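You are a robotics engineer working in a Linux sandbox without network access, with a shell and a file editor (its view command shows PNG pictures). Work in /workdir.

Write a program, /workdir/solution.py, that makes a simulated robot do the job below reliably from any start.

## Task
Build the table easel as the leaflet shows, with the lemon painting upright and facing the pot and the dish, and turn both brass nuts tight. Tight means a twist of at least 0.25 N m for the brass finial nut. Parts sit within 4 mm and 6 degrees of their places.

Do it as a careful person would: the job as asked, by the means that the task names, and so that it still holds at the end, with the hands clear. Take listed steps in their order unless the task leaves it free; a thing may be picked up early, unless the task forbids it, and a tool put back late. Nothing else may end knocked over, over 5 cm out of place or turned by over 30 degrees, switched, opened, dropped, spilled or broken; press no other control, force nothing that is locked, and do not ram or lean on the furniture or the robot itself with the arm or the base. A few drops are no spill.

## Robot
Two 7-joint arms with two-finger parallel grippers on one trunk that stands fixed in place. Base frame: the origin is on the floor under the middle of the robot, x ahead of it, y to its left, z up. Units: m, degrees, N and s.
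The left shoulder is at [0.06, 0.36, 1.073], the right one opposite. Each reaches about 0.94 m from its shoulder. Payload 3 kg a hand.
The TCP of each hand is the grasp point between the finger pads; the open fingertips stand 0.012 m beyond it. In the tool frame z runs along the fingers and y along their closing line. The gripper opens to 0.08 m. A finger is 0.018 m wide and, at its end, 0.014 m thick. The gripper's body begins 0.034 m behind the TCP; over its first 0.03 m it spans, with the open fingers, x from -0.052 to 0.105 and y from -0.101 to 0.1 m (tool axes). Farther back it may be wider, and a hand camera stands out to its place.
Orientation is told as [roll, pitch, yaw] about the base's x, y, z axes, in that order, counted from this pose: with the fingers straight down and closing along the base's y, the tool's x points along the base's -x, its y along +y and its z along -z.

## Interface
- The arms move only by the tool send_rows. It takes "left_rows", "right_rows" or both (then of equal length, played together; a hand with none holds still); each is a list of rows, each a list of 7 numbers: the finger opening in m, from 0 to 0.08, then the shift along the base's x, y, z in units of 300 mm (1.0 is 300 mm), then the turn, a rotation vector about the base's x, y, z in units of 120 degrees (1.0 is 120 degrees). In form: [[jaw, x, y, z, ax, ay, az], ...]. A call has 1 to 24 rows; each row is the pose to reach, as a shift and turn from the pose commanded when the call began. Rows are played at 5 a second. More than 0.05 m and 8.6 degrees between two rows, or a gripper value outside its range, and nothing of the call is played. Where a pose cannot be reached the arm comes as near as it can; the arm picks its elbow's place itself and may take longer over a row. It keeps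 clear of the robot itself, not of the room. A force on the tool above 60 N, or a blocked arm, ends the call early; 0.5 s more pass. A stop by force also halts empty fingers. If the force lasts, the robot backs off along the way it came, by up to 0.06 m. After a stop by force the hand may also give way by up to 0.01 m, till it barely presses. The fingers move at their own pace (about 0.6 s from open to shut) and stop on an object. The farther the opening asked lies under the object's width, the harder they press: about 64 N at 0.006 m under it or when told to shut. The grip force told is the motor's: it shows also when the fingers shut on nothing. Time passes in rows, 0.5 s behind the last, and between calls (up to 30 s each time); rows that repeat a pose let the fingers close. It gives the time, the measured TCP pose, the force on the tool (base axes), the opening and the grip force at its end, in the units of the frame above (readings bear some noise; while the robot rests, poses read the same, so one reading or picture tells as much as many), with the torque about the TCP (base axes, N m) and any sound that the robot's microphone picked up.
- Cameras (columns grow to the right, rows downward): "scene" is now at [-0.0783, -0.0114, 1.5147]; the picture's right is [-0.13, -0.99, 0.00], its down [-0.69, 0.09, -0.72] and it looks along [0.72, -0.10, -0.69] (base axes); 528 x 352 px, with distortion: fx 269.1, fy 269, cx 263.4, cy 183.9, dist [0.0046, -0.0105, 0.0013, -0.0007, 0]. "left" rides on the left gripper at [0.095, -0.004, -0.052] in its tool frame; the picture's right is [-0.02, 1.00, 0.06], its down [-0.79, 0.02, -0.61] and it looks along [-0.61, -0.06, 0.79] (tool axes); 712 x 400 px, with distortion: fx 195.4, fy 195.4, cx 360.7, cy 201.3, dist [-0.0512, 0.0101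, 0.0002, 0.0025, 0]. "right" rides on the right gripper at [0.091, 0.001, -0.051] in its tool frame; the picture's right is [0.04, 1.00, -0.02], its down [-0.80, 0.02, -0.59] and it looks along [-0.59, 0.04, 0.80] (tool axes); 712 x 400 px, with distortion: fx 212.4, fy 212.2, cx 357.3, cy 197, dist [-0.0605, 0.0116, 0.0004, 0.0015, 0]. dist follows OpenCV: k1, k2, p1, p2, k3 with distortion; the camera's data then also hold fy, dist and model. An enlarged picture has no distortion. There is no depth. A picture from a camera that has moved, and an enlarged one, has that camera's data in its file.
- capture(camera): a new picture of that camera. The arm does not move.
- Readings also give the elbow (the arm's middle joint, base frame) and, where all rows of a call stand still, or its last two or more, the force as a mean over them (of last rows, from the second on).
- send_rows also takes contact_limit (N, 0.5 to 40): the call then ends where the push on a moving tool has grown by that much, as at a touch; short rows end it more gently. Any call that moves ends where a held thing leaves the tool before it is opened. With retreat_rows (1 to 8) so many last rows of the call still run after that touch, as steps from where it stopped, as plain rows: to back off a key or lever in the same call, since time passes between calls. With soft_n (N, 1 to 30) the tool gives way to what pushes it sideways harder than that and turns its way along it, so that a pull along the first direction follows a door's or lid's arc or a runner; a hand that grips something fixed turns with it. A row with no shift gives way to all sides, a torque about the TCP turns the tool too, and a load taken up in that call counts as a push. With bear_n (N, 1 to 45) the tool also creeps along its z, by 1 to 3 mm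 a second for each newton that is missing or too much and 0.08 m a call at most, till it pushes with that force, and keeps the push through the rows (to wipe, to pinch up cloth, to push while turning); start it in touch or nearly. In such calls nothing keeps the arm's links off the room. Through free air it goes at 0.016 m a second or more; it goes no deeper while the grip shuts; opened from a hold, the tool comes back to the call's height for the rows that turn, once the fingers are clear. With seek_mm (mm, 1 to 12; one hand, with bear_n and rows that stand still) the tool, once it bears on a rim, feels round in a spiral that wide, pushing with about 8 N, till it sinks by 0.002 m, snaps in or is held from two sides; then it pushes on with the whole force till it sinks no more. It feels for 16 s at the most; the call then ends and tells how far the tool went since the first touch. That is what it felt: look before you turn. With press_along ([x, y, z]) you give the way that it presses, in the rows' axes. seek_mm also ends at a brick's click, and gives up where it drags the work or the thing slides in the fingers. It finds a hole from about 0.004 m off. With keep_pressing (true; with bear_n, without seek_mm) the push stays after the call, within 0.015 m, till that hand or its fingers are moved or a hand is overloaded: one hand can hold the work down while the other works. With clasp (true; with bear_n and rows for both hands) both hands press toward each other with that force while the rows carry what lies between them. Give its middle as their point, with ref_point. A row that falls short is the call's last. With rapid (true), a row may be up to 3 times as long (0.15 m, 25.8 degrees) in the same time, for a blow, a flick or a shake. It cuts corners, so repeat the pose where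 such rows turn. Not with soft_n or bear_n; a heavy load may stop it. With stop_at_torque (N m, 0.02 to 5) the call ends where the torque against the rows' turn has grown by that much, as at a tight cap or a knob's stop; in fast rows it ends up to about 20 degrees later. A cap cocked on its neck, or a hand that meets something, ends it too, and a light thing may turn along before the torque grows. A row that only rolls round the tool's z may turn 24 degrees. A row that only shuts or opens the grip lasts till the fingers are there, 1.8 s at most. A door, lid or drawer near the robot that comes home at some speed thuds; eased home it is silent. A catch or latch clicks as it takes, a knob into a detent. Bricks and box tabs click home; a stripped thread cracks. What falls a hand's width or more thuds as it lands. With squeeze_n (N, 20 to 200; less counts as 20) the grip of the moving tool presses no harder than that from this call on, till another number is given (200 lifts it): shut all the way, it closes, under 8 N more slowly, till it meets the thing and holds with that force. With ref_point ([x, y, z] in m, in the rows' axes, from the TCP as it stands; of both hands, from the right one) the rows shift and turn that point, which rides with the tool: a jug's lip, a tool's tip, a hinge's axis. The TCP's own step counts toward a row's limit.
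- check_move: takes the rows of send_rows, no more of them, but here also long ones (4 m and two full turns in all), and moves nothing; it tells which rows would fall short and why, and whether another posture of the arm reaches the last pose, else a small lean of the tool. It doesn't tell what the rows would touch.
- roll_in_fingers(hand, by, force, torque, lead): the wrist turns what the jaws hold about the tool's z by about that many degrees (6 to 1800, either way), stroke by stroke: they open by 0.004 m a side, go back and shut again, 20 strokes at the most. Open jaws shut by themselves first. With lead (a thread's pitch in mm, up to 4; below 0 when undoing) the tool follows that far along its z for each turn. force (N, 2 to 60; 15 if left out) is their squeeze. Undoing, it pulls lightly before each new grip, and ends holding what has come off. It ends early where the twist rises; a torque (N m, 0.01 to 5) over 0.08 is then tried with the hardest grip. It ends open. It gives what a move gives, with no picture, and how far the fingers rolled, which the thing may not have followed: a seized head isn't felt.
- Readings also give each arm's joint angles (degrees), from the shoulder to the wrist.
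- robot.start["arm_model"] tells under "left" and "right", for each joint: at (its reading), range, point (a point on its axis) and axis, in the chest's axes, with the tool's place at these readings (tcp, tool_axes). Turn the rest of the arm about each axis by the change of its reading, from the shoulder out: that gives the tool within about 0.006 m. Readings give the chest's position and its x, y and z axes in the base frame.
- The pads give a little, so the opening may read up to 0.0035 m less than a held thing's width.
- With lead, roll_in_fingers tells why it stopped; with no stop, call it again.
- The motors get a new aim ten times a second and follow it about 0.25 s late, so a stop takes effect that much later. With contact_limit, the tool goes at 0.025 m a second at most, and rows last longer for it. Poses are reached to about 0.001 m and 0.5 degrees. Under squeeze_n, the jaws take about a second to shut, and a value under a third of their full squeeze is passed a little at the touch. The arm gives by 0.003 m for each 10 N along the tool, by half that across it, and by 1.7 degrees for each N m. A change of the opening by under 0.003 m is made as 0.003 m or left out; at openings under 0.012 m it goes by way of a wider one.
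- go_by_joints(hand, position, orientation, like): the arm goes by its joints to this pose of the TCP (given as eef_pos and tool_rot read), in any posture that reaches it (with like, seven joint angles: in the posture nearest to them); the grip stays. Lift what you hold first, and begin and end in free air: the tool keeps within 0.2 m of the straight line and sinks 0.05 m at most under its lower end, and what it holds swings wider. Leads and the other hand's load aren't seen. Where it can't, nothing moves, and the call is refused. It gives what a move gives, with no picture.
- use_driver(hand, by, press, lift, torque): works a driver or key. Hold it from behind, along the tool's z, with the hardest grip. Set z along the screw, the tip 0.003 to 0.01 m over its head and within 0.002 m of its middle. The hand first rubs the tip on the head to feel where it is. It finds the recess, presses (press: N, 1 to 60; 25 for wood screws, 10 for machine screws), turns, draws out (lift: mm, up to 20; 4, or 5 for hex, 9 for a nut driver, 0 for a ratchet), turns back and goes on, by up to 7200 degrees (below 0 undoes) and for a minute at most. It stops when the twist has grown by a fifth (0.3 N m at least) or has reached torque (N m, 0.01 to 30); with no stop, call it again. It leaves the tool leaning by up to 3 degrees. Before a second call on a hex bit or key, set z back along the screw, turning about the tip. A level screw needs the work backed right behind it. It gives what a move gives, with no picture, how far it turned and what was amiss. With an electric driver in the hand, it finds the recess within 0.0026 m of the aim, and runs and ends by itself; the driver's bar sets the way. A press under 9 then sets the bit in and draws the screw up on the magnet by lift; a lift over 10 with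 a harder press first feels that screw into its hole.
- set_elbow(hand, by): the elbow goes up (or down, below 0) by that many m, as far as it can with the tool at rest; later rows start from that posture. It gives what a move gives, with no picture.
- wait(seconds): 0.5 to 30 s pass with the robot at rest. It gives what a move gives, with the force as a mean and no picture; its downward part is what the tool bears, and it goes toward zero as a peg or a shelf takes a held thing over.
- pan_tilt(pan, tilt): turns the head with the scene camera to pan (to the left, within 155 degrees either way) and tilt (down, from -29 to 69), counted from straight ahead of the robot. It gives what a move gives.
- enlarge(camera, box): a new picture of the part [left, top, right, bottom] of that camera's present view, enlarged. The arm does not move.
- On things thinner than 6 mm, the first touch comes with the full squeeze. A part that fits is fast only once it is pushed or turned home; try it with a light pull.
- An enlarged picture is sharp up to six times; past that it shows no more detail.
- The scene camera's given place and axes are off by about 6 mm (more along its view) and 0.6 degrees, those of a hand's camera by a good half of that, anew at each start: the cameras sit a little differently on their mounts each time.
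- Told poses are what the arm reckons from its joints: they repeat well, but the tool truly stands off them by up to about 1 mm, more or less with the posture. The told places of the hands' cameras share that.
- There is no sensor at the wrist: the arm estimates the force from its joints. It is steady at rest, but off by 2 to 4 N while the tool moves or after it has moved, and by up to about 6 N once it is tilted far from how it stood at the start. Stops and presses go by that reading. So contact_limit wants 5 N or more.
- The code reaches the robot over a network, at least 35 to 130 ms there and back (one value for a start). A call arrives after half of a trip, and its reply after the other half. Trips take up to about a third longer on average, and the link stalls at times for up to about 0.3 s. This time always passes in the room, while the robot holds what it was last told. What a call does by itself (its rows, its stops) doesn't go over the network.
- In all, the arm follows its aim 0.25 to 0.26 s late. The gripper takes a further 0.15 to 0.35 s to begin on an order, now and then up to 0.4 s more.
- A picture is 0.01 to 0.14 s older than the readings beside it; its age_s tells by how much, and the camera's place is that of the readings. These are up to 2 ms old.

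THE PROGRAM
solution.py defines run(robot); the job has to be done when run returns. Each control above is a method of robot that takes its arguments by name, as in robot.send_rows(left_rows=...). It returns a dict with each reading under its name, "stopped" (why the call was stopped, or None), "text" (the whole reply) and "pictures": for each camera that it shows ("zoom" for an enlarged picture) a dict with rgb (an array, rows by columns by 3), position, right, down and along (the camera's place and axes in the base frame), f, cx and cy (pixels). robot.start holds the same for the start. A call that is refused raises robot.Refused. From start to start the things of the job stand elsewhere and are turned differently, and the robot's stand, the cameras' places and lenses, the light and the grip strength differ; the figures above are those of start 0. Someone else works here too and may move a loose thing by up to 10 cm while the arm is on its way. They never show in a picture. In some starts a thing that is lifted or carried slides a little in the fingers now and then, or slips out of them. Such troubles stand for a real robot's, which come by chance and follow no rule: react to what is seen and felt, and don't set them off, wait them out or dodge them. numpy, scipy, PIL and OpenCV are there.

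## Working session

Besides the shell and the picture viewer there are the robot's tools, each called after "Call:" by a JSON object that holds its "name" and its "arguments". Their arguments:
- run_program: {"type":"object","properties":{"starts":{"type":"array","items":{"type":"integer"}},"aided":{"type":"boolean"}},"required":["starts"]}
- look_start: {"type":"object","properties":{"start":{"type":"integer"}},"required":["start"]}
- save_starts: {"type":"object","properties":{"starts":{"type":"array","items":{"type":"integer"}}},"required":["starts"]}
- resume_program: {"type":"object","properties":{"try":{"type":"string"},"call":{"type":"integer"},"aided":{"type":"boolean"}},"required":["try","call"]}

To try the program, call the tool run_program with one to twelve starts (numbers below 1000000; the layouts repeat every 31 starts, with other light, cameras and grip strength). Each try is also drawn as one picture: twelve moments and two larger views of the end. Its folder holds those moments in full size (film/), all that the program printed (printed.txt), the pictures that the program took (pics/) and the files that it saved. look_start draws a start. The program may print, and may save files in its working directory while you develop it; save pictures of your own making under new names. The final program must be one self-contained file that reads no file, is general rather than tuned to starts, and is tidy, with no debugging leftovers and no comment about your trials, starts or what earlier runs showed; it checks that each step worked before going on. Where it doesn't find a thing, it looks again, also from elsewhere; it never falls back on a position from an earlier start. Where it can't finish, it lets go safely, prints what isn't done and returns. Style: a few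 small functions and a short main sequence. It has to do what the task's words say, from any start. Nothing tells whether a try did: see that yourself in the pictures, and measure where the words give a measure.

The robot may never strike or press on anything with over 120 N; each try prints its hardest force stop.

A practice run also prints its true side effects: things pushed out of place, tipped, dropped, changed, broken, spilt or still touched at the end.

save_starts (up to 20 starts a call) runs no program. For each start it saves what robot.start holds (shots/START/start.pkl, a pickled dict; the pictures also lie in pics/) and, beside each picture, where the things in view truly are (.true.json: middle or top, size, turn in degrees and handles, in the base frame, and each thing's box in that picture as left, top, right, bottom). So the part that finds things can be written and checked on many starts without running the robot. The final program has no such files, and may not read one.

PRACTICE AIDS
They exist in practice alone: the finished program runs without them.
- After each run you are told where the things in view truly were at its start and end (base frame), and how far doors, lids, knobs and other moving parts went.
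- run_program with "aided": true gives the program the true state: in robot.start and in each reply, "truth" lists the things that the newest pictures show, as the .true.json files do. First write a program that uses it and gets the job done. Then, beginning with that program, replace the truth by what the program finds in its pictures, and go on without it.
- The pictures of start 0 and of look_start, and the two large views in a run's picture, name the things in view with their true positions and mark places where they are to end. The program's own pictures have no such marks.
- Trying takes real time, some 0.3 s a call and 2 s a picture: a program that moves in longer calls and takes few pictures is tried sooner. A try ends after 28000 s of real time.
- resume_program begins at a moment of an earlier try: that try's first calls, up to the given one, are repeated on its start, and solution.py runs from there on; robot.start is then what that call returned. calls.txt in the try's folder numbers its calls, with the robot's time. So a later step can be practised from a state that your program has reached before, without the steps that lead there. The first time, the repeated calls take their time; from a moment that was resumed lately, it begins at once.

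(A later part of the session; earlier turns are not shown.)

```bash
cd /workdir; cat src/h_bench.py src/i_handle.py
```

```text
# ---------------------------------------------------------------- what is where

AREA = rect(0.62, 1.16, 0.74, 0.02)    # what the arms can reach of the table
HALVES = [rect(0.55, 0.62, 0.75, y) for y in (0.28, -0.26)]
KIT = ['rack', 'painting', 'ledge', 'clamp', 'rail', 'upright', 'upright', 'brace', 'brace',
       'dish', 'pot', 'nut', 'nut', 'peg', 'peg']
IN_RACK = {'upright': (27.5, 33, 5), 'brace': (27.5, -25, 30)}
IN_STAND = 4
TOPPLED = {'upright': [X * 90], 'brace': [Y * 90, Y * -90], 'nut': [X * 90], 'pot': [X * 90]}


class Bench:
    """The robot's hands and cameras, and all that is known of the table and the things on it."""

    def __init__(self, robot):
        self.hands = left, right = [Hand(robot, name) for name in ('left', 'right')]
        left.other, right.other = right, left
        robot.pan_tilt(pan=0, tilt=43)
        self.head = Camera(robot, 'scene')
        self.things, self.missing, self.fitted = [], [], {}
        self.level, self.scale = 0.74, 0.965 * MM

    def the(self, kind):
        return next(body for body in self.things if body.kind == kind)

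    def besides(self, *bodies):
        return [body for body in self.things if body not in bodies]

    def easel(self):
        return [self.the('base'), *self.fitted.values()]

    def loose(self):
        return [body for body in self.besides(*self.easel()) if body.kind in KIT and not body.carrier]

    def lose(self, *bodies):
        self.things = self.besides(*bodies)
        self.fitted = {step: body for step, body in self.fitted.items() if body not in bodies}
        self.missing += [body.kind for body in bodies]

    def on_table(self, kind, toppled=(0, 0, 0)):
        body = Body(kind, turn(toppled), self.scale)
        return body.copy(shift(0, 0, self.level - body.corners()[:, 2].min()) @ body.pose)

    def way(self, hand, goal):
        return route(hand, goal, self.besides(hand.part))

    def travel(self, hand, goal):
        if apart(hand.aim, goal, 1, 1) > 1:
            legs = self.way(hand, goal)
            if not legs:
                raise Trouble(f'the {hand.name} hand has no clear way')
            hand.follow(legs[0])
            for leg in legs[1:-1]:
                for pose in reversed(leg[::-4]):
                    hand.swing(pose)
            hand.follow(legs[-1])

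    def go_home(self):
        for hand in sorted(self.hands, key=lambda hand: not self.way(hand, hand.home)):
            self.travel(hand, hand.home)
            if not hand.part and hand.jaw < 0.08:
                hand.open(0.08)

    def look(self, camera, points, margin=0.015):
        blinds = [body for hand in self.hands for body in hand.bodies()[:2 if hand.camera is camera else 4]]
        return camera.zoom(points, margin, blinds)

    def look_round(self):
        """Views of the whole table, more of them each time."""
        def halves(camera):
            return [self.look(camera, np.c_[half, [self.level] * 4], 0) for half in HALVES]

        self.go_home()
        views = halves(self.head)
        yield views
        views = views + [view for hand in self.hands for view in halves(hand.camera)]
        yield views
        for hand in self.hands:
            self.travel(hand, tool_pose([0.7, 0.25 * hand.side, 1.18], -90 * hand.side, X * 10 * hand.side))
            views = views + halves(hand.camera)
            self.travel(hand, hand.home)
        yield views


def guesses(bench, kind, views):
    """Where a thing may be, batch by batch: in the rack, standing on the table, toppled."""
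    if kind in IN_RACK and 'rack' not in bench.missing:
        seats = [bench.the('rack').frame(*np.multiply(IN_RACK[kind], [x, y, 1])) for x in (-1, 1) for y in (-1, 1)]
        yield [Body(kind, seat @ turn(Z * angle), bench.scale) for seat in seats for angle in (0, 180)]
    for toppled in (0 * Z, *TOPPLED.get(kind, ())):
        model = bench.on_table(kind, toppled)
        model.pose = model.frame(0, 0, IN_STAND * (kind == 'painting'))
        yield candidates(model, views, AREA, 150)


def find(bench, kind, views):
    """Add a missing thing where the views show it."""
    def has_room(body):
        solid = [other for other in bench.things if other.kind not in ('stand', 'leaflet')
                 and not (other.kind == 'rack' and kind in IN_RACK)]
        return clear([body], solid, -2 * MM) and all(np.linalg.norm(body.middle() - other.middle()) > 0.015 for other in solid)

    body, score = None, 0
    for batch in guesses(bench, kind, views):
        best = best_of(list(itertools.islice(filter(has_room, batch), 8)), views, bench.things)
        body, score = max((body, score), best, key=lambda each: each[1])
        if score > SURE:
            break
    if score > SEEN:
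        if kind == 'upright':
            orient_upright(body, views, bench.things)
        if kind == 'painting':
            bench.things = [thing for thing in bench.things if thing.kind != 'stand']
            orient_painting(body, views, bench.things)
            bench.things.append(Body('stand', body.frame(0, 0, -IN_STAND), bench.scale))
        bench.things.append(body)
        bench.missing.remove(kind)


def find_base(bench, views):
    """Find the base in each view, and from that the kit's scale, the table's height and how the cameras sit."""
    model, from_head = bench.on_table('base'), [view for view in views if view.camera is bench.head]
    base, _ = best_of(candidates(model, from_head, AREA, 8, 3), from_head, (), [12, 12, 40], 2)
    for view in views:
        seeming = base.copy().doubt(16, [0.3, 0.3, 1])
        search(seeming, [view])
        view.pose = base.pose @ inv(seeming.pose) @ view.pose
    refine([base.doubt(30, [0, 0, 2])], [view for view in views if agreement(base, [view]) > 0.7], (), True)
    for view in views:
        view.pose = view.told @ view.camera.mount
    if agreement(base, views) < 0.7:
        raise Trouble('the base is not to be seen')
    bench.things, bench.scale, bench.level = [base], base.scale, base.corners()[:, 2].min()


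def find_room(bench, views):
    """Find the table by its near right corner, and the leaflet by its foot."""
    model = Body('table', shift(0, 0, bench.level), MM)
    ahead = [body for body in candidates(model, views, rect(0.3, 0.5, 0.5, -0.42), 40, 3) if body.pose[0, 0] > 0.9]
    table, _ = best_of(ahead[:4], views, (), [3, 3, 0], 1)
    leaflet = candidates(Body('leaflet', model.pose, MM), views, rect(0.2, 0.5, *table.point(460, 600)[:2]), 1, 2)[0]
    leaflet.pose = leaflet.pose @ turn(Z * (0 if leaflet.pose[0, 1] > 0 else 180))
    bench.things += [table, leaflet]


def free_spots(bench, near, radius, avoid):
    """Bare places on the table for a thing of this radius, the roomy and near ones first."""
    spots = np.array([(x, y, bench.level) for x in np.arange(0.48, 0.82, 0.02) for y in np.arange(-0.5, 0.5, 0.02)])
    spots = spots[bench.the('table').local(spots)[:, :2].min(1) * MM > radius + 0.015]
    hulls = [cv2.convexHull(body.corners()[:, :2].astype(np.float32)) for body in avoid if body.kind != 'table']
    room = np.array([min(-cv2.pointPolygonTest(hull, spot[:2], True) for hull in hulls) for spot in spots]) - radius
    merit = np.minimum(room, 0.05) - 0.1 * np.linalg.norm(spots - near, axis=1) - 0.1 * spots[:, 0]
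    chosen = []
    for index in np.argsort(-merit):
        if room[index] > 0.008 and all(np.linalg.norm(spots[index] - spot) > 0.07 for spot in chosen):
            chosen.append(spots[index])
    return chosen


def touch_table(bench):
    """The table's height, as the shut fingertips feel it."""
    spot = free_spots(bench, np.array([0.55, 0, bench.level]), 0.02, bench.things)[0]
    hand = bench.hands[int(spot[1] < 0)]
    site = Site(shift(*spot), bench.things)
    poses = [tool_pose(spot + 0.03 * Z, heading * hand.side) for heading in range(0, -180, -30)]
    above = max(poses, key=lambda pose: site.allows(hand, pose, 0, 0.02))
    hand.jaw = 0
    bench.travel(hand, above)
    if not hand.feel(shift(0, 0, -0.045) @ above):
        raise Trouble('the table is not to be felt')
    level = at(hand.pose, TIP * Z)[2]
    hand.move(above @ BACK)
    return level


def survey(bench):
    """Find everything, and settle the heights and the cameras' mounts."""
    *_, views = bench.look_round()
    find_base(bench, views)
    find_room(bench, views)
    bench.missing = list(KIT)
    for kind in KIT:
        find(bench, kind, views)
    rise = touch_table(bench) - bench.level
    bench.level += rise
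    for each in (*views, *bench.things):
        each.pose = shift(0, 0, rise) @ each.pose
    parts = [bench.the('base').doubt([3, 3, 0], [0, 0, 2]), *(standing(body, 3) for body in bench.loose())]
    refine(parts, views, bench.things, True, (5, 3, 2))
    bench.scale = parts[0].scale


def review(bench):
    """Look over the table, and search from more sides for what is missing or no longer where it was."""
    base = bench.the('base')
    for views in bench.look_round():
        search(base.doubt([3, 3, 0], [0, 0, 1]), views, bench.things)
        refine([base], views, bench.things)
        gone = [body for body in (base, *bench.loose()) if agreement(body, views, bench.things) < SEEN]
        if not gone and not bench.missing:
            return
    if base in gone:
        base.pose = best_of([base.copy(), *candidates(base, views, AREA, 8, 2)], views, (), [4, 4, 0])[0].pose
        gone.remove(base)
    bench.lose(*gone)
    for kind in sorted(bench.missing, key=KIT.index):
        find(bench, kind, views)


# ---------------------------------------------------------------- handling parts

def measure(bench, bodies, views, least=GLIMPSED):
    """Fit the bodies to the views, each within its doubt, and farther afield where that fits poorly."""
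    for body in bodies:
        start, fits = body.pose, []
        for leeway in (1, 2, 3):
            body.pose = start
            search(body, views, bench.things, leeway)
            fits.append((agreement(body, views, bench.things) - 0.05 * leeway, -leeway, body.pose))
            if fits[-1][0] > SURE:
                break
        body.pose = max(fits)[2]
    refine(bodies, views, bench.things)
    for body in bodies:
        if agreement(body, views, bench.things) < least:
            raise Trouble(f'the {body.kind} is not where it should be')


def held(hand, slack=1.0):
    """The hand's part, doubted by as much as it may have slid between the pads."""
    return hand.part.doubt(np.multiply([3, 1, 3.5], slack), np.multiply([0.4, 3, 0.4], slack), at(hand.pose), hand.pose)


def widest_jaw(bench, hand, tool, part):
    """The opening that leaves the fingers as much room toward the part as toward its neighbours."""
    width = width_of(part, inv(part.pose) @ tool)
    for room in (0.01, 0.007, 0.005, 0.003):
        if clear(hand.bodies(tool, width + 3 * room)[:2], bench.besides(part), HAIR):
            return min(width + 2 * room, 0.08)
    return width + 0.004


def take(bench, hand, part, grip):
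    """Look at a part again from close by, and shut the fingers on it."""
    bench.travel(hand.other, hand.other.home)
    hand.jaw = 0.08
    bench.travel(hand, part.pose @ grip @ BACK)
    measure(bench, [standing(part, [4, 4, 0])], [bench.look(hand.camera, part.corners(), 0.025)], SEEN)
    tool = part.pose @ grip
    hand.jaw = widest_jaw(bench, hand, tool, part)
    hand.follow(between(hand.aim, tool @ BACK, 10, 5) + [tool @ BACK] * 3)
    if hand.feel(tool):
        raise Trouble(f'the fingers met something on their way to the {part.kind}')
    hand.shut_on(part, width_of(part, grip))


def lift(bench, part, hold):
    """Take a part up; the pads centre it between them."""
    hand, part.pose = hold.hand, hold.pose
    take(bench, hand, part, hold.grip)
    hand.move(LIFT @ hand.aim, 4)
    part.offset = shift(0, -at(inv(hand.pose), part.middle())[1]) @ part.offset


def let_go(bench, hand):
    hand.ease_up()
    hand.open(widest_jaw(bench, hand, hand.pose, hand.part) if hand.part else hand.width + 0.008)
    hand.move(hand.aim @ BACK, 8)


def set_down(bench, hand, pose):
    """Stand the held part on the table."""
    part = hand.part
    bench.travel(hand, LIFT @ pose @ hand.grip)
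    measure(bench, [held(hand)], [bench.look(camera, part.corners(), 0.025) for camera in (hand.camera, bench.head)], 0)
    hand.move(shift(0, 0, 0.02) @ pose @ hand.grip)
    if not hand.feel(shift(0, 0, -0.015) @ pose @ hand.grip) or part.point()[2] > pose[2, 3] + 0.012:
        hand.move(LIFT @ hand.aim)
        raise Trouble(f'the {part.kind} did not meet the table')
    part.pose = shift(0, 0, pose[2, 3] - part.point()[2]) @ part.pose
    let_go(bench, hand)


def bare_sites(bench, part, near, avoid=()):
    """Places where a part can stand on the table: for each spot, in each direction."""
    model = bench.on_table(part.kind)
    radius = np.linalg.norm(model.corners()[:, :2], axis=1).max()
    for spot in free_spots(bench, near, radius, [*bench.besides(part), *avoid])[:12]:
        yield [Site(upright_at([*spot[:2], 0], yaw) @ model.pose, bench.besides(part), ALIKE[part.kind]) for yaw in ROUND]


def park(bench, hand):
    """Stand the held part on the table, wherever its grip allows."""
    bench.travel(hand.other, hand.other.home)
    for sites in bare_sites(bench, hand.part, at(hand.pose)):
        for site in sorted(sites, key=lambda site: hand.strain(site.poses[0] @ hand.grip)):
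            tool = site.poses[0] @ hand.grip
            if site.allows(hand, shift(0, 0, 0.003) @ tool, hand.width, 6 * MM) and bench.way(hand, LIFT @ tool):
                return set_down(bench, hand, site.poses[0])
    raise Trouble(f'there is no room to put the {hand.part.kind} down')


def site_of(bench, part):
    return Site(part.pose, bench.besides(part), ALIKE[part.kind])


def put_aside(bench, part, near, avoid=(), next_hold=None):
    """Move a part to a bare place on the table, turned so that it is easy to take up again; tell if that can be done."""
    source, grips = site_of(bench, part), grips_of(part)
    for sites in bare_sites(bench, part, near, avoid):
        plans = []
        for yaw, site in zip(ROUND, sites):
            now = best_hold(bench.hands, part, grips, site, source)
            later = next_hold(site) if now and next_hold else now
            if later:
                plans.append((now.cost + later.cost, yaw, now, site.poses[0]))
        if plans:
            _, _, hold, pose = min(plans)
            lift(bench, part, hold)
            set_down(bench, hold.hand, pose)
            return True
    return False


def clear_lane(bench, lane, parts):
    for part in parts:
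        if not clear(lane, [part], 0.009) and not put_aside(bench, part, part.point(), lane):
            raise Trouble(f'the {part.kind} is in the way, and no hand can take it')


def lane_to(bench, goal, strain, obstacles, riders, spared):
    """The base, step by step, on a clear way to an easy stance near the goal, its riders off what is to be spared."""
    base, table = bench.the('base'), bench.the('table')
    offsets = itertools.product(np.arange(-2, 6) * 0.015, np.arange(-10, 13) * 0.015, range(-40, 25, 8))
    ends = [(np.linalg.norm([2 * x, y, 0.003 * angle]), moved(goal, np.array([x, y, 0, 0, 0, angle]))) for x, y, angle in offsets]
    shares = np.linspace(0, 1, 19)[1:]
    for _, end in sorted(ends, key=lambda each: each[0] + 0.05 * strain(each[1])):
        step = step_to(base.pose, end) * [1, 1, 0, 0, 0, 1]
        there = [body.copy(moved(body.pose, step, base.point())) for body in (base, *riders)]
        if table.local(at(end))[0] > 65 and clear(there[:1], obstacles, 0.007) and clear(there[1:], spared, 0.01):
            for timing in itertools.product((shares, (2 * shares).clip(0, 1), (2 * shares - 1).clip(0)), repeat=3):
                lane = [base.copy(moved(base.pose, step * [x, y, 0, 0, 0, angle])) for x, y, angle in zip(*timing)]
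                if clear(lane, obstacles, 0.004):
                    return lane
    raise Trouble('there is no room to slide the base')


def slide_base(bench, goal, strain=lambda pose: 0, riders=(), spared=()):
    """Clear a lane, and slide the base along it by the wood between its recesses."""
    base = bench.the('base')
    small = [body for body in bench.loose() if body.kind in ('peg', 'nut', 'pot', 'dish') and body not in spared]
    fixed = bench.besides(bench.the('table'), bench.the('leaflet'), *bench.easel(), *small)
    lane = lane_to(bench, goal, strain, fixed, riders, spared)
    path = [body.pose for body in lane]
    clear_lane(bench, lane, small)
    around = bench.besides(*bench.easel())
    hold = best_hold(bench.hands, base, grips_of(base), site_of(bench, base), Site(path[-1], around))
    if not hold:
        raise Trouble('no hand can take the base')
    _, hand, grip, _ = hold
    take(bench, hand, base, grip)
    level = [hand.aim, *(moved(hand.aim, step_to(hand.aim, pose @ grip) * [1, 1, 0, 0, 0, 1]) for pose in path)]
    stops = [level[0], *(UNWEIGHT @ pose for pose in level), level[-1]]
    hand.follow([pose for a, b in zip(stops, stops[1:]) for pose in between(a, b, 6, 2)], contact_limit=20)
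    let_go(bench, hand)
    review(bench)
    if apart(base.pose, path[-1], 10, 5) > 1:
        raise Trouble('the base did not follow the hand')


def easy_hold(bench, part, obstacles, lean=60):
    site = Site(part.pose, obstacles)
    grips = grips_of(part, lambda grip: tilt_of(part.pose @ grip @ DOWN) < lean)
    return best_hold(bench.hands, part, grips, site, site)


def room_for(hand, tool, jaw=0.08):
    """The room that an arm takes as it comes to a pose and leaves it."""
    return [body for pose in (tool, tool @ BACK, LIFT @ LIFT @ tool) for body in hand.bodies(pose, jaw)]


def make_room(bench, part):
    """Slide the easel out of the way of the hand that is to take a part."""
    hold = easy_hold(bench, part, bench.besides(part, *bench.easel()))
    if not hold:
        raise Trouble(f'no hand can take the {part.kind} as it lies')
    slide_base(bench, bench.the('base').pose, riders=bench.easel(), spared=[part, *room_for(hold.hand, part.pose @ hold.grip)])


def pull_rack(bench):
    """Draw the rack a little nearer by one of the braces in it."""
    rack = bench.the('rack')
    inside = [body for body in bench.loose() if body.kind in IN_RACK and body.nears(rack, 0)]
    for brace in (body for body in inside if body.kind == 'brace'):
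        site = site_of(bench, brace)
        hold = best_hold(bench.hands, brace, grips_of(brace), site, site)
        if hold:
            _, hand, grip, _ = hold
            pull = shift(*unit((hand.shoulder - rack.point()) * [1, 1, 0]) * 0.035)
            clear_lane(bench, [rack.copy(pull @ rack.pose)], [body for body in bench.loose() if body not in (rack, *inside)])
            take(bench, hand, brace, grip)
            hand.move(pull @ hand.aim, 3, contact_limit=15)
            let_go(bench, hand)
            for body in {rack, *inside} - {brace}:
                body.pose = pull @ body.pose
            return
```

```bash
cd /workdir; cat src/j_joint.py src/k_main.py
```

```text
# ---------------------------------------------------------------- joining parts

ENDS = [(-SPAN, 0, 0), (SPAN, 0, 0)]
# For each kind: its mate, its place on the mate as it enters, its way in and how deep (mm),
# where it waits before that, and the spots on it that the cameras watch.
JOINTS = {
    'upright': ('base', (SPAN, ROW, 0), -Z, 21, (0, 0, 20), [(0, 0, 0), (0, 0, 130)]),
    'brace': ('base', (SPAN, SLOT, 10), -Z, 10, (0, 7, 15), [(0, 0, 0)]),
    'peg': ('upright', (0, -34.5, PEG_LEVEL + 0.7), Y, 26.5, (0, -12, -14), [(0, 26, 0)]),
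    'ledge': ('upright', (0, 0, POST), -Z, 118, (0, -55, 32), ENDS),
    'painting': ('ledge', (0, 0, 16), -Z, 11, (0, 0, 135), [(-50, 0, 0), (50, 0, 0)]),
    'clamp': ('upright', (0, 0, POST), -Z, 30, (0, -45, 32), ENDS),
    'rail': ('upright', (0, 0, 218), -Z, 23, (0, -38, 10), ENDS),
    'nut': ('upright', (0, 0, 218), -Z, 10, (0, 0, 12), [(0, 0, 0)]),
    'dish': ('base', (*RECESS['dish'], 0), -Z, 5, (0, 0, 15), [(0, 0, 0)]),
    'pot': ('base', (*RECESS['pot'], 0), -Z, 5, (0, 0, 20), [(0, 0, 10)]),
}
FIRST_GO = {'peg': 11, 'ledge': 30, 'nut': 4}    # how deep the hand that brings these takes them
TIGHT, AMPLE = 0.3, 0.5                          # a nut's twist (N m): the least accepted, and the aim
BRINK = -2.5                                     # the depth at which a part is lined up
DITHER = np.array([(0, 0), (0, 0.6), (0, -0.6), (0, 0), (0.6, 0), (-0.6, 0), (0.7, 0.7), (-0.7, -0.7), (0.7, -0.7), (-0.7, 0.7)])


class Joint:
    """The place of one part on the easel, reckoned from the parts that take it."""

    def __init__(self, bench, kind, side):
        mate, place, self.way, self.depth, self.wait, self.spots = JOINTS[kind]
        self.kind, self.scale, self.first_go = kind, bench.scale, FIRST_GO.get(kind, self.depth)
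        self.place = np.multiply(place, [side or 1, 1, 1])
        self.mates = [bench.the('base')] if mate == 'base' else [
            body for (its_kind, its_side), body in sorted(bench.fitted.items()) if its_kind == mate and side in (0, its_side)]

    def pose(self, depth=0.0, offset=(0, 0, 0)):
        points = [mate.point(*self.place) for mate in self.mates]
        along = points[1] - points[0] if len(points) > 1 else self.mates[0].pose[:3, 0]
        mouth = upright_at(np.mean(points, 0), np.degrees(np.arctan2(along[1], along[0])))
        return mouth @ shift(*(self.way * depth + offset) * self.scale)

    def along(self, depth):
        return self.pose(depth) @ inv(self.pose())

    def depth_of(self, part):
        return at(inv(self.pose()) @ part.pose) @ self.way / self.scale

    def site(self, obstacles):
        inside = self.pose(self.first_go)
        return Site(inside, obstacles, way=self.pose(0, self.wait) @ inv(inside))

    def suits(self, grip):
        """A nut is held from straight above, and the ledge so that its right end stays free."""
        if self.kind == 'ledge':
            return grip[0, 0] < 0 and at(grip, -0.08 * Z)[0] < 0.005
        return self.kind != 'nut' or grip[2, 2] < -0.999


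def free_seat(bench, joint, holder):
    """Where something would be in the hand's way at a part's place, slide the easel away from it."""
    others = [body for body in bench.loose() if body.kind != joint.kind]
    fixed = [bench.the('table'), *bench.easel()]
    now, at_best = (holder(seat, seat) for seat in (joint.site(fixed + others), joint.site(fixed)))
    if at_best:
        pushing = room_for(at_best.hand, pusher(joint, joint.depth), 0) if joint.kind == 'peg' else []
        if not now or not clear(pushing, others, 0.003):
            riders = pushing + room_for(at_best.hand, at_best.pose @ at_best.grip, 0.04)
            slide_base(bench, bench.the('base').pose, riders=riders, spared=others)


def fetch(bench, joint):
    """Lift a part in a grip in which it can be set in; where there is none, stand it elsewhere first."""
    parts = sorted((body for body in bench.loose() if body.kind == joint.kind), key=lambda body: body.point()[0])
    parts = [part for part in parts if np.linalg.norm(part.point() - at(joint.pose(joint.depth))) < 0.03] or parts
    if not parts:
        raise Trouble(f'no {joint.kind} is to be seen')
    if joint.kind == 'upright' and not all(easy_hold(bench, part, bench.besides(*parts, *bench.easel()), 47) for part in parts):
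        pull_rack(bench)
    hands, grips = bench.hands[:1] if joint.kind == 'ledge' else bench.hands, grips_of(parts[0], joint.suits)
    free_seat(bench, joint, partial(best_hold, hands, parts[0], grips))
    parts = [part for part in parts if easy_hold(bench, part, bench.besides(part))] or parts[:1]
    if not easy_hold(bench, parts[0], bench.besides(parts[0])):
        make_room(bench, parts[0])
    hold_at = {part: partial(best_hold, hands, part, grips, joint.site(bench.besides(part))) for part in parts}
    for _ in range(2):
        for part in parts:
            hold = hold_at[part](site_of(bench, part))
            if hold:
                lift(bench, part, hold)
                return hold.hand
        if not any(put_aside(bench, part, at(joint.pose()), next_hold=hold_at[part]) for part in parts):
            break
    raise Trouble(f'no grip on the {joint.kind} serves')


def post_observer(bench, hand, joint, deepest):
    """Bring the free hand's camera to where it sees the joint from another side than the working hand's."""
    free, mouth = hand.other, joint.pose(min(deepest, max(joint.depth_of(hand.part), 0)))
    spots = at(mouth, np.multiply(joint.spots, joint.scale))
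    probes = np.vstack([spots + 0.012 * axis for axis in (X, -X, Y, -Y, Z)])
    arm = [body for tool in (hand.pose, mouth @ hand.grip, joint.pose(deepest) @ hand.grip, mouth @ hand.grip @ BACK)
           for body in hand.bodies(tool)]
    blinds = arm[4:8] + bench.besides(hand.part, bench.the('base'), *joint.mates)
    own = unit(hand.pose[:3, 1] * [1, 1, 0])
    options = []
    for heading, pitch, distance in itertools.product(range(-150, 151, 15), (22, 32, 45), (0.26, 0.32, 0.39)):
        towards = turn(Z * heading)
        eye = spots.mean(0) - at(towards @ turn(Y * pitch), X * distance)
        hidden = np.any([body.hides(eye, probes, 0) for body in blinds], axis=0).mean()
        for lean in (10, 25):
            pose = tool_pose(eye, heading, at(towards, -Y * lean)) @ shift(*-at(free.camera.offset))
            cost = 5 * hidden - 2 * (towards[:3, 0] @ own) ** 2 + 4 * distance + pitch / 60 + 0.4 * free.strain(pose)
            options.append((cost, pose))
    for cost, pose in sorted(options, key=lambda option: option[0]):
        bodies = free.bodies(pose, 0.08)
        if (np.isfinite(cost) and free.wrist(pose)[0][0] > 0.2 and clear(bodies, arm, 0.05)
                and clear(bodies, bench.things, 0.025) and bench.way(free, pose)):
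            free.jaw = 0.08
            return bench.travel(free, pose)
    return bench.travel(free, free.home)


def square_up(bench, but=None):
    """Put the model of the base on the table, and those of the fitted parts in their places on it."""
    base = bench.the('base')
    base.pose = upright_at([*base.point()[:2], bench.on_table('base').point()[2]], yaw_of(base.pose))
    for step, part in bench.fitted.items():
        if part is not but:
            joint = Joint(bench, *step)
            part.ride_on(base)
            part.pose = joint.pose(joint.depth)


def sight(bench, part, joint, lean=0.02):
    """Measure a part and the easel from both hands; the parts that take it may lean by about this much."""
    base, spots = bench.the('base'), np.multiply(joint.spots, joint.scale)
    square_up(bench, part)
    ends = np.stack([at(part.pose, spots), at(joint.pose(max(joint.depth_of(part), 0)), spots)], 1)
    views = [bench.look(hand.camera, both, 0.04) for hand in bench.hands for both in ends]
    measure(bench, [part, base.doubt([2, 2, 0.6], [0, 0, 0.5])], views)
    if base not in joint.mates:
        measure(bench, [mate.doubt(0.1, [lean, lean, 0.1]) for mate in joint.mates], views, 0)


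def line_up(hand, joint, offset):
    """Bring the held part right before its place, allowing for what the arm falls short by."""
    target, tips = joint.pose(BRINK, offset), np.multiply(joint.spots, [1, 1, 0]) * joint.scale
    misses = [np.zeros(6)]
    for _ in range(5):
        goal = moved(target @ hand.grip, np.mean(misses, 0))
        run_up = joint.along(BRINK) @ goal
        hand.follow(between(hand.aim, run_up, 8, 3) + between(run_up, goal, 2, 2))
        misses.append(step_to(hand.pose, goal))
        across = np.cross(at(target, tips) - at(hand.part.pose, tips), target[:3, :3] @ joint.way)
        if np.linalg.norm(across, axis=1).max() < 0.4 * MM:
            return


def advance(hand, joint, depth, newtons):
    """Take the part along its way to this depth, or till it bears; tell how deep it is."""
    hand.feel(joint.along(depth - joint.depth_of(hand.part)) @ hand.aim, newtons)
    if apart(hand.aim, hand.pose, 2, 1) > 1:
        hand.play([hand.pose] * 2)
    return joint.depth_of(hand.part)


def lend_hand(bench, hand, part, grips, poses):
    """The free hand takes hold of a part of the easel, as far as it can be from the working hand in these poses."""
    free, arm = hand.other, [body for pose in poses for body in hand.bodies(pose)]
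    site = Site(part.pose, bench.besides(part), way=np.eye(4))

    def cost(grip):
        tool = part.pose @ grip
        if not site.allows(free, tool, width_of(part, grip), 6 * MM):
            return np.inf
        gap = min(min(a.clearance(b), b.clearance(a)) for a in free.bodies(tool, 0.07) for b in arm)
        return free.strain(tool) - 200 * min(gap, 0.035)

    grip = min(grips, key=cost)
    if not cost(grip) < 3:
        raise Trouble(f'the {free.name} hand cannot hold the {part.kind}')
    free.jaw = widest_jaw(bench, free, part.pose @ grip, part)
    bench.travel(free, part.pose @ grip @ BACK)
    if free.feel(part.pose @ grip):
        raise Trouble(f'the fingers met something on their way to the {part.kind}')
    free.shut_on(part, width_of(part, grip))
    return free


def hold_down(bench, hand, joint):
    """The free hand presses the upright that is to take a peg down on to the table."""
    upright = joint.mates[0]
    poses = [pusher(joint, joint.depth)] + ([joint.pose(joint.first_go) @ hand.grip] if hand.part else [])
    free = lend_hand(bench, hand, upright, grips_of(upright)[0], poses)
    free.play([free.aim] * 5, bear_n=40, keep_pressing=True, press_along=[0, 0, -1])
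    upright.ride_on(None)


def aim(bench, hand, joint):
    """Measure the held part where it leaves the view of its place free, and bring it before that place."""
    beside = np.minimum(joint.wait, 38)
    for offset in (beside * abs(joint.way), beside)[int(joint.depth_of(hand.part) < -8):]:
        hand.move(joint.pose(0, offset) @ hand.grip)
    sight(bench, held(hand, 0.6), joint)
    if joint.kind == 'peg':
        if not hand.other.part:
            hold_down(bench, hand, joint)
        sight(bench, held(hand, 0.05), joint, 0.4)
    hand.move(joint.pose(beside @ joint.way) @ hand.grip)


def try_in(hand, joint, count):
    """Try the part in its opening, and tell how deep it gets; a peg feels round for its hole."""
    if joint.kind == 'peg':
        hand.play([hand.aim] * 3, bear_n=8, seek_mm=3, press_along=joint.pose()[:3, 1].tolist())
        return advance(hand, joint, max(joint.first_go + 6, joint.depth_of(hand.part)), 25)
    return advance(hand, joint, joint.first_go + 6 * (joint.kind != 'ledge'), 7 + count / 2)


def draw_back(hand, joint):
    hand.move(joint.along(2 * BRINK - joint.depth_of(hand.part)) @ hand.aim, 4)


def entry_depth(hand, joint):
    """The depth that shows that a part has entered; a nut is first touched on its stud's end beside its hole."""
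    if joint.kind != 'nut':
        return 0.8 * joint.first_go - 1.5
    line_up(hand, joint, 5 * Y)
    on_top = try_in(hand, joint, 0)
    draw_back(hand, joint)
    return on_top + 1.4


def set_in(bench, hand, joint):
    """Bring the held part to its place and slide it in, trying round about if it meets the rim."""
    part = hand.part
    bench.travel(hand, joint.pose(0, joint.wait) @ hand.grip)
    post_observer(bench, hand, joint, joint.first_go)
    measure(bench, [held(hand)], [bench.look(each.camera, part.corners(), 0.025) for each in bench.hands])
    for count, offset in enumerate(DITHER @ np.array([X, np.cross(X, joint.way)])):
        if count % 3 == 0:
            aim(bench, hand, joint)
            enough = entry_depth(hand, joint)
        line_up(hand, joint, offset)
        if try_in(hand, joint, count) > enough:
            return
        draw_back(hand, joint)
    hand.move(joint.pose(joint.way @ joint.wait) @ hand.grip, 8)
    raise Trouble(f'the {joint.kind} does not go in')


def pusher(joint, depth):
    """The pose in which the shut fingertips touch the end of a peg that is this deep in its hole."""
    return joint.pose(depth - 22) @ turn(Z * 90) @ turn(Y * -35) @ DOWN @ shift(0.008, 0, -0.01)


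def push_home(bench, joint, peg):
    """Let go of a peg that has entered its hole, and push it in with the shut fingertips."""
    start, first_time = pusher(joint, 0), peg.carrier in bench.hands
    hand = peg.carrier if first_time else min(bench.hands, key=lambda each: each.strain(start))
    if first_time:
        let_go(bench, hand)
    else:
        bench.travel(hand, start @ BACK)
        hold_down(bench, hand, joint)
    hand.open(0)
    hand.move(start @ BACK)
    hand.move(start, 8)
    newtons = 28 if first_time else 40
    hand.feel(pusher(joint, joint.depth + newtons / 2), newtons)
    hand.move(start, 4)
    hand.move(start @ BACK)


def hand_down(bench, joint, ledge):
    """The right hand takes the ledge by its end, outside the uprights, and lowers it on to the pegs."""
    left, right = bench.hands
    if not left.part:
        ledge.ride_on(None)
        sight(bench, ledge.doubt([1, 1, 20], 0.5), joint)
    grips = [shift(*np.multiply([94, 0, 13], ledge.scale)) @ turn(Z * 180) @ turn(Y * -lean) @ DOWN for lean in (48, 52)]
    lend_hand(bench, left, ledge, grips, [left.pose])
    if left.part:
        let_go(bench, left)
    ledge.ride_on(right)
    bench.travel(left, left.home)
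    for newtons in (7, 12):
        if advance(right, joint, joint.depth + 6, newtons) > joint.depth - 3:
            break


def tighten(bench, hand, nut):
    """Bear down on a seated nut, so that the easel stays put, and turn it; tell the twist that it has taken."""
    hand.shut_on(nut, width_of(nut, DOWN))
    hand.follow([shift(0, 0, -0.004) @ hand.aim] * 3)
    slack, twists = max(hand.torque[2], 0), [0, 0]
    while len(twists) < 24 and min(twists[-2:]) < AMPLE:
        hand.follow([hand.aim @ turn(Z * 5)] * 3)
        twists.append(hand.torque[2] - slack)
    hand.follow([hand.pose] * 2)
    let_go(bench, hand)
    return sorted(twists)[-2]


def screw_tight(bench, joint, nut):
    """Run a nut down its stud, and tighten it."""
    if nut.carrier not in bench.hands:
        site = Site(nut.pose, bench.besides(nut, *joint.mates))
        hold = best_hold(bench.hands, nut, grips_of(nut, joint.suits), site, site)
        take(bench, hold.hand, nut, hold.grip)
    hand = nut.carrier
    start = coordinates(hand, hand.aim)
    bench.travel(hand.other, hand.other.home)
    for _ in range(4):
        if hand.note(hand.robot.roll_in_fingers(hand=hand.name, by=1800, force=15, lead=1.0)):
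            break
    hand.open(0.034)
    hand.follow(stretch(coordinates(hand, hand.aim), np.r_[at(hand.aim), start[3:]], 5))
    try:
        twist = tighten(bench, hand, nut)
    except Trouble:
        if hand.width < 0.01:
            bench.lose(nut)
        raise
    if twist < TIGHT:
        raise Trouble('a nut does not get tight')


FINISHES = {'peg': push_home, 'ledge': hand_down, 'nut': screw_tight}


def sits(bench, part, joint):
    """Whether the cameras show the part in its place."""
    part.ride_on(None)
    part.pose = joint.pose(joint.depth)
    with suppress(Trouble):
        sight(bench, part.doubt(1.5, 0.7), joint)
        return apart(part.pose, joint.pose(max(joint.depth, joint.depth_of(part))), 3, 5) < 1
    return False


def fit(bench, kind, side):
    """Fetch a part, join it to the easel, and see that it sits in its place; after a mishap, go on from there."""
    joint, begun = Joint(bench, kind, side), (kind, side) in bench.fitted
    if not begun:
        hand = fetch(bench, joint)
        set_in(bench, hand, joint)
        bench.fitted[kind, side] = hand.part
    part = bench.fitted[kind, side]
    if kind in FINISHES:
        FINISHES[kind](bench, joint, part)
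    for hand in bench.hands:
        if hand.part:
            let_go(bench, hand)
    if not sits(bench, part, joint):
        if begun and kind not in FINISHES:
            del bench.fitted[kind, side]
        raise Trouble(f'the {kind} does not sit in its place')
    square_up(bench)
# ---------------------------------------------------------------- the job

FRAME = [('upright', -1), ('upright', 1), ('brace', -1), ('brace', 1)]
MOUNT = [('peg', -1), ('peg', 1), ('ledge', 0), ('painting', 0), ('clamp', 0), ('rail', 0), ('nut', -1), ('nut', 1)]
WARE = [('dish', 0), ('pot', 0)]
TRIES = 4
TURNED = upright_at([0.62, -0.04, 0.765], -135)    # the base with its back in reach of the right hand
FACING = upright_at([0.64, -0.02, 0.765], -103)    # the base facing the robot, in reach of both hands


def brace_strain(hand, stance):
    """How hard it is for the hand to lean in from behind the base, as the braces need it."""
    behind = turn(Z * 270) @ turn(Y * -25) @ DOWN @ BACK
    return max(hand.strain(stance @ shift(side * SPAN * MM, 0.075, 0.02) @ behind) for side in (-1, 1))


def free_hands(bench):
    """After a mishap: let go of the easel, draw back, and stand what is carried on the table."""
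    for hand in bench.hands:
        if hand.part and hand.part not in bench.easel() and hand.width < EMPTY:
            bench.lose(hand.part)
            hand.open(0)
        if (not hand.part or hand.part in bench.easel()) and not clear(hand.bodies(), bench.things, 0.01):
            let_go(bench, hand)
    square_up(bench)
    for hand in bench.hands:
        if hand.part:
            park(bench, hand)


def attempt(bench, step, *details):
    """Do a step; where it fails, clear the hands, look over the table and try again."""
    for count in range(TRIES):
        try:
            if count:
                free_hands(bench)
            if step is not survey:
                review(bench)
            return step(bench, *details)
        except Trouble as trouble:
            reason = trouble
    raise reason


def run(robot):
    bench, to_do = Bench(robot), FRAME + MOUNT + WARE
    try:
        attempt(bench, survey)
        stances = (TURNED, partial(brace_strain, bench.hands[1])), (FACING,), (bench.the('base').pose,)
        for stance, steps in zip(stances, (FRAME, MOUNT, WARE)):
            attempt(bench, slide_base, *stance)
            for step in steps:
                attempt(bench, fit, *step)
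                to_do.remove(step)
    except Trouble as trouble:
        print(f'Stopped: {trouble}. Not done:', ', '.join(kind for kind, _ in to_do))
    with suppress(Trouble):
        attempt(bench, free_hands)
```

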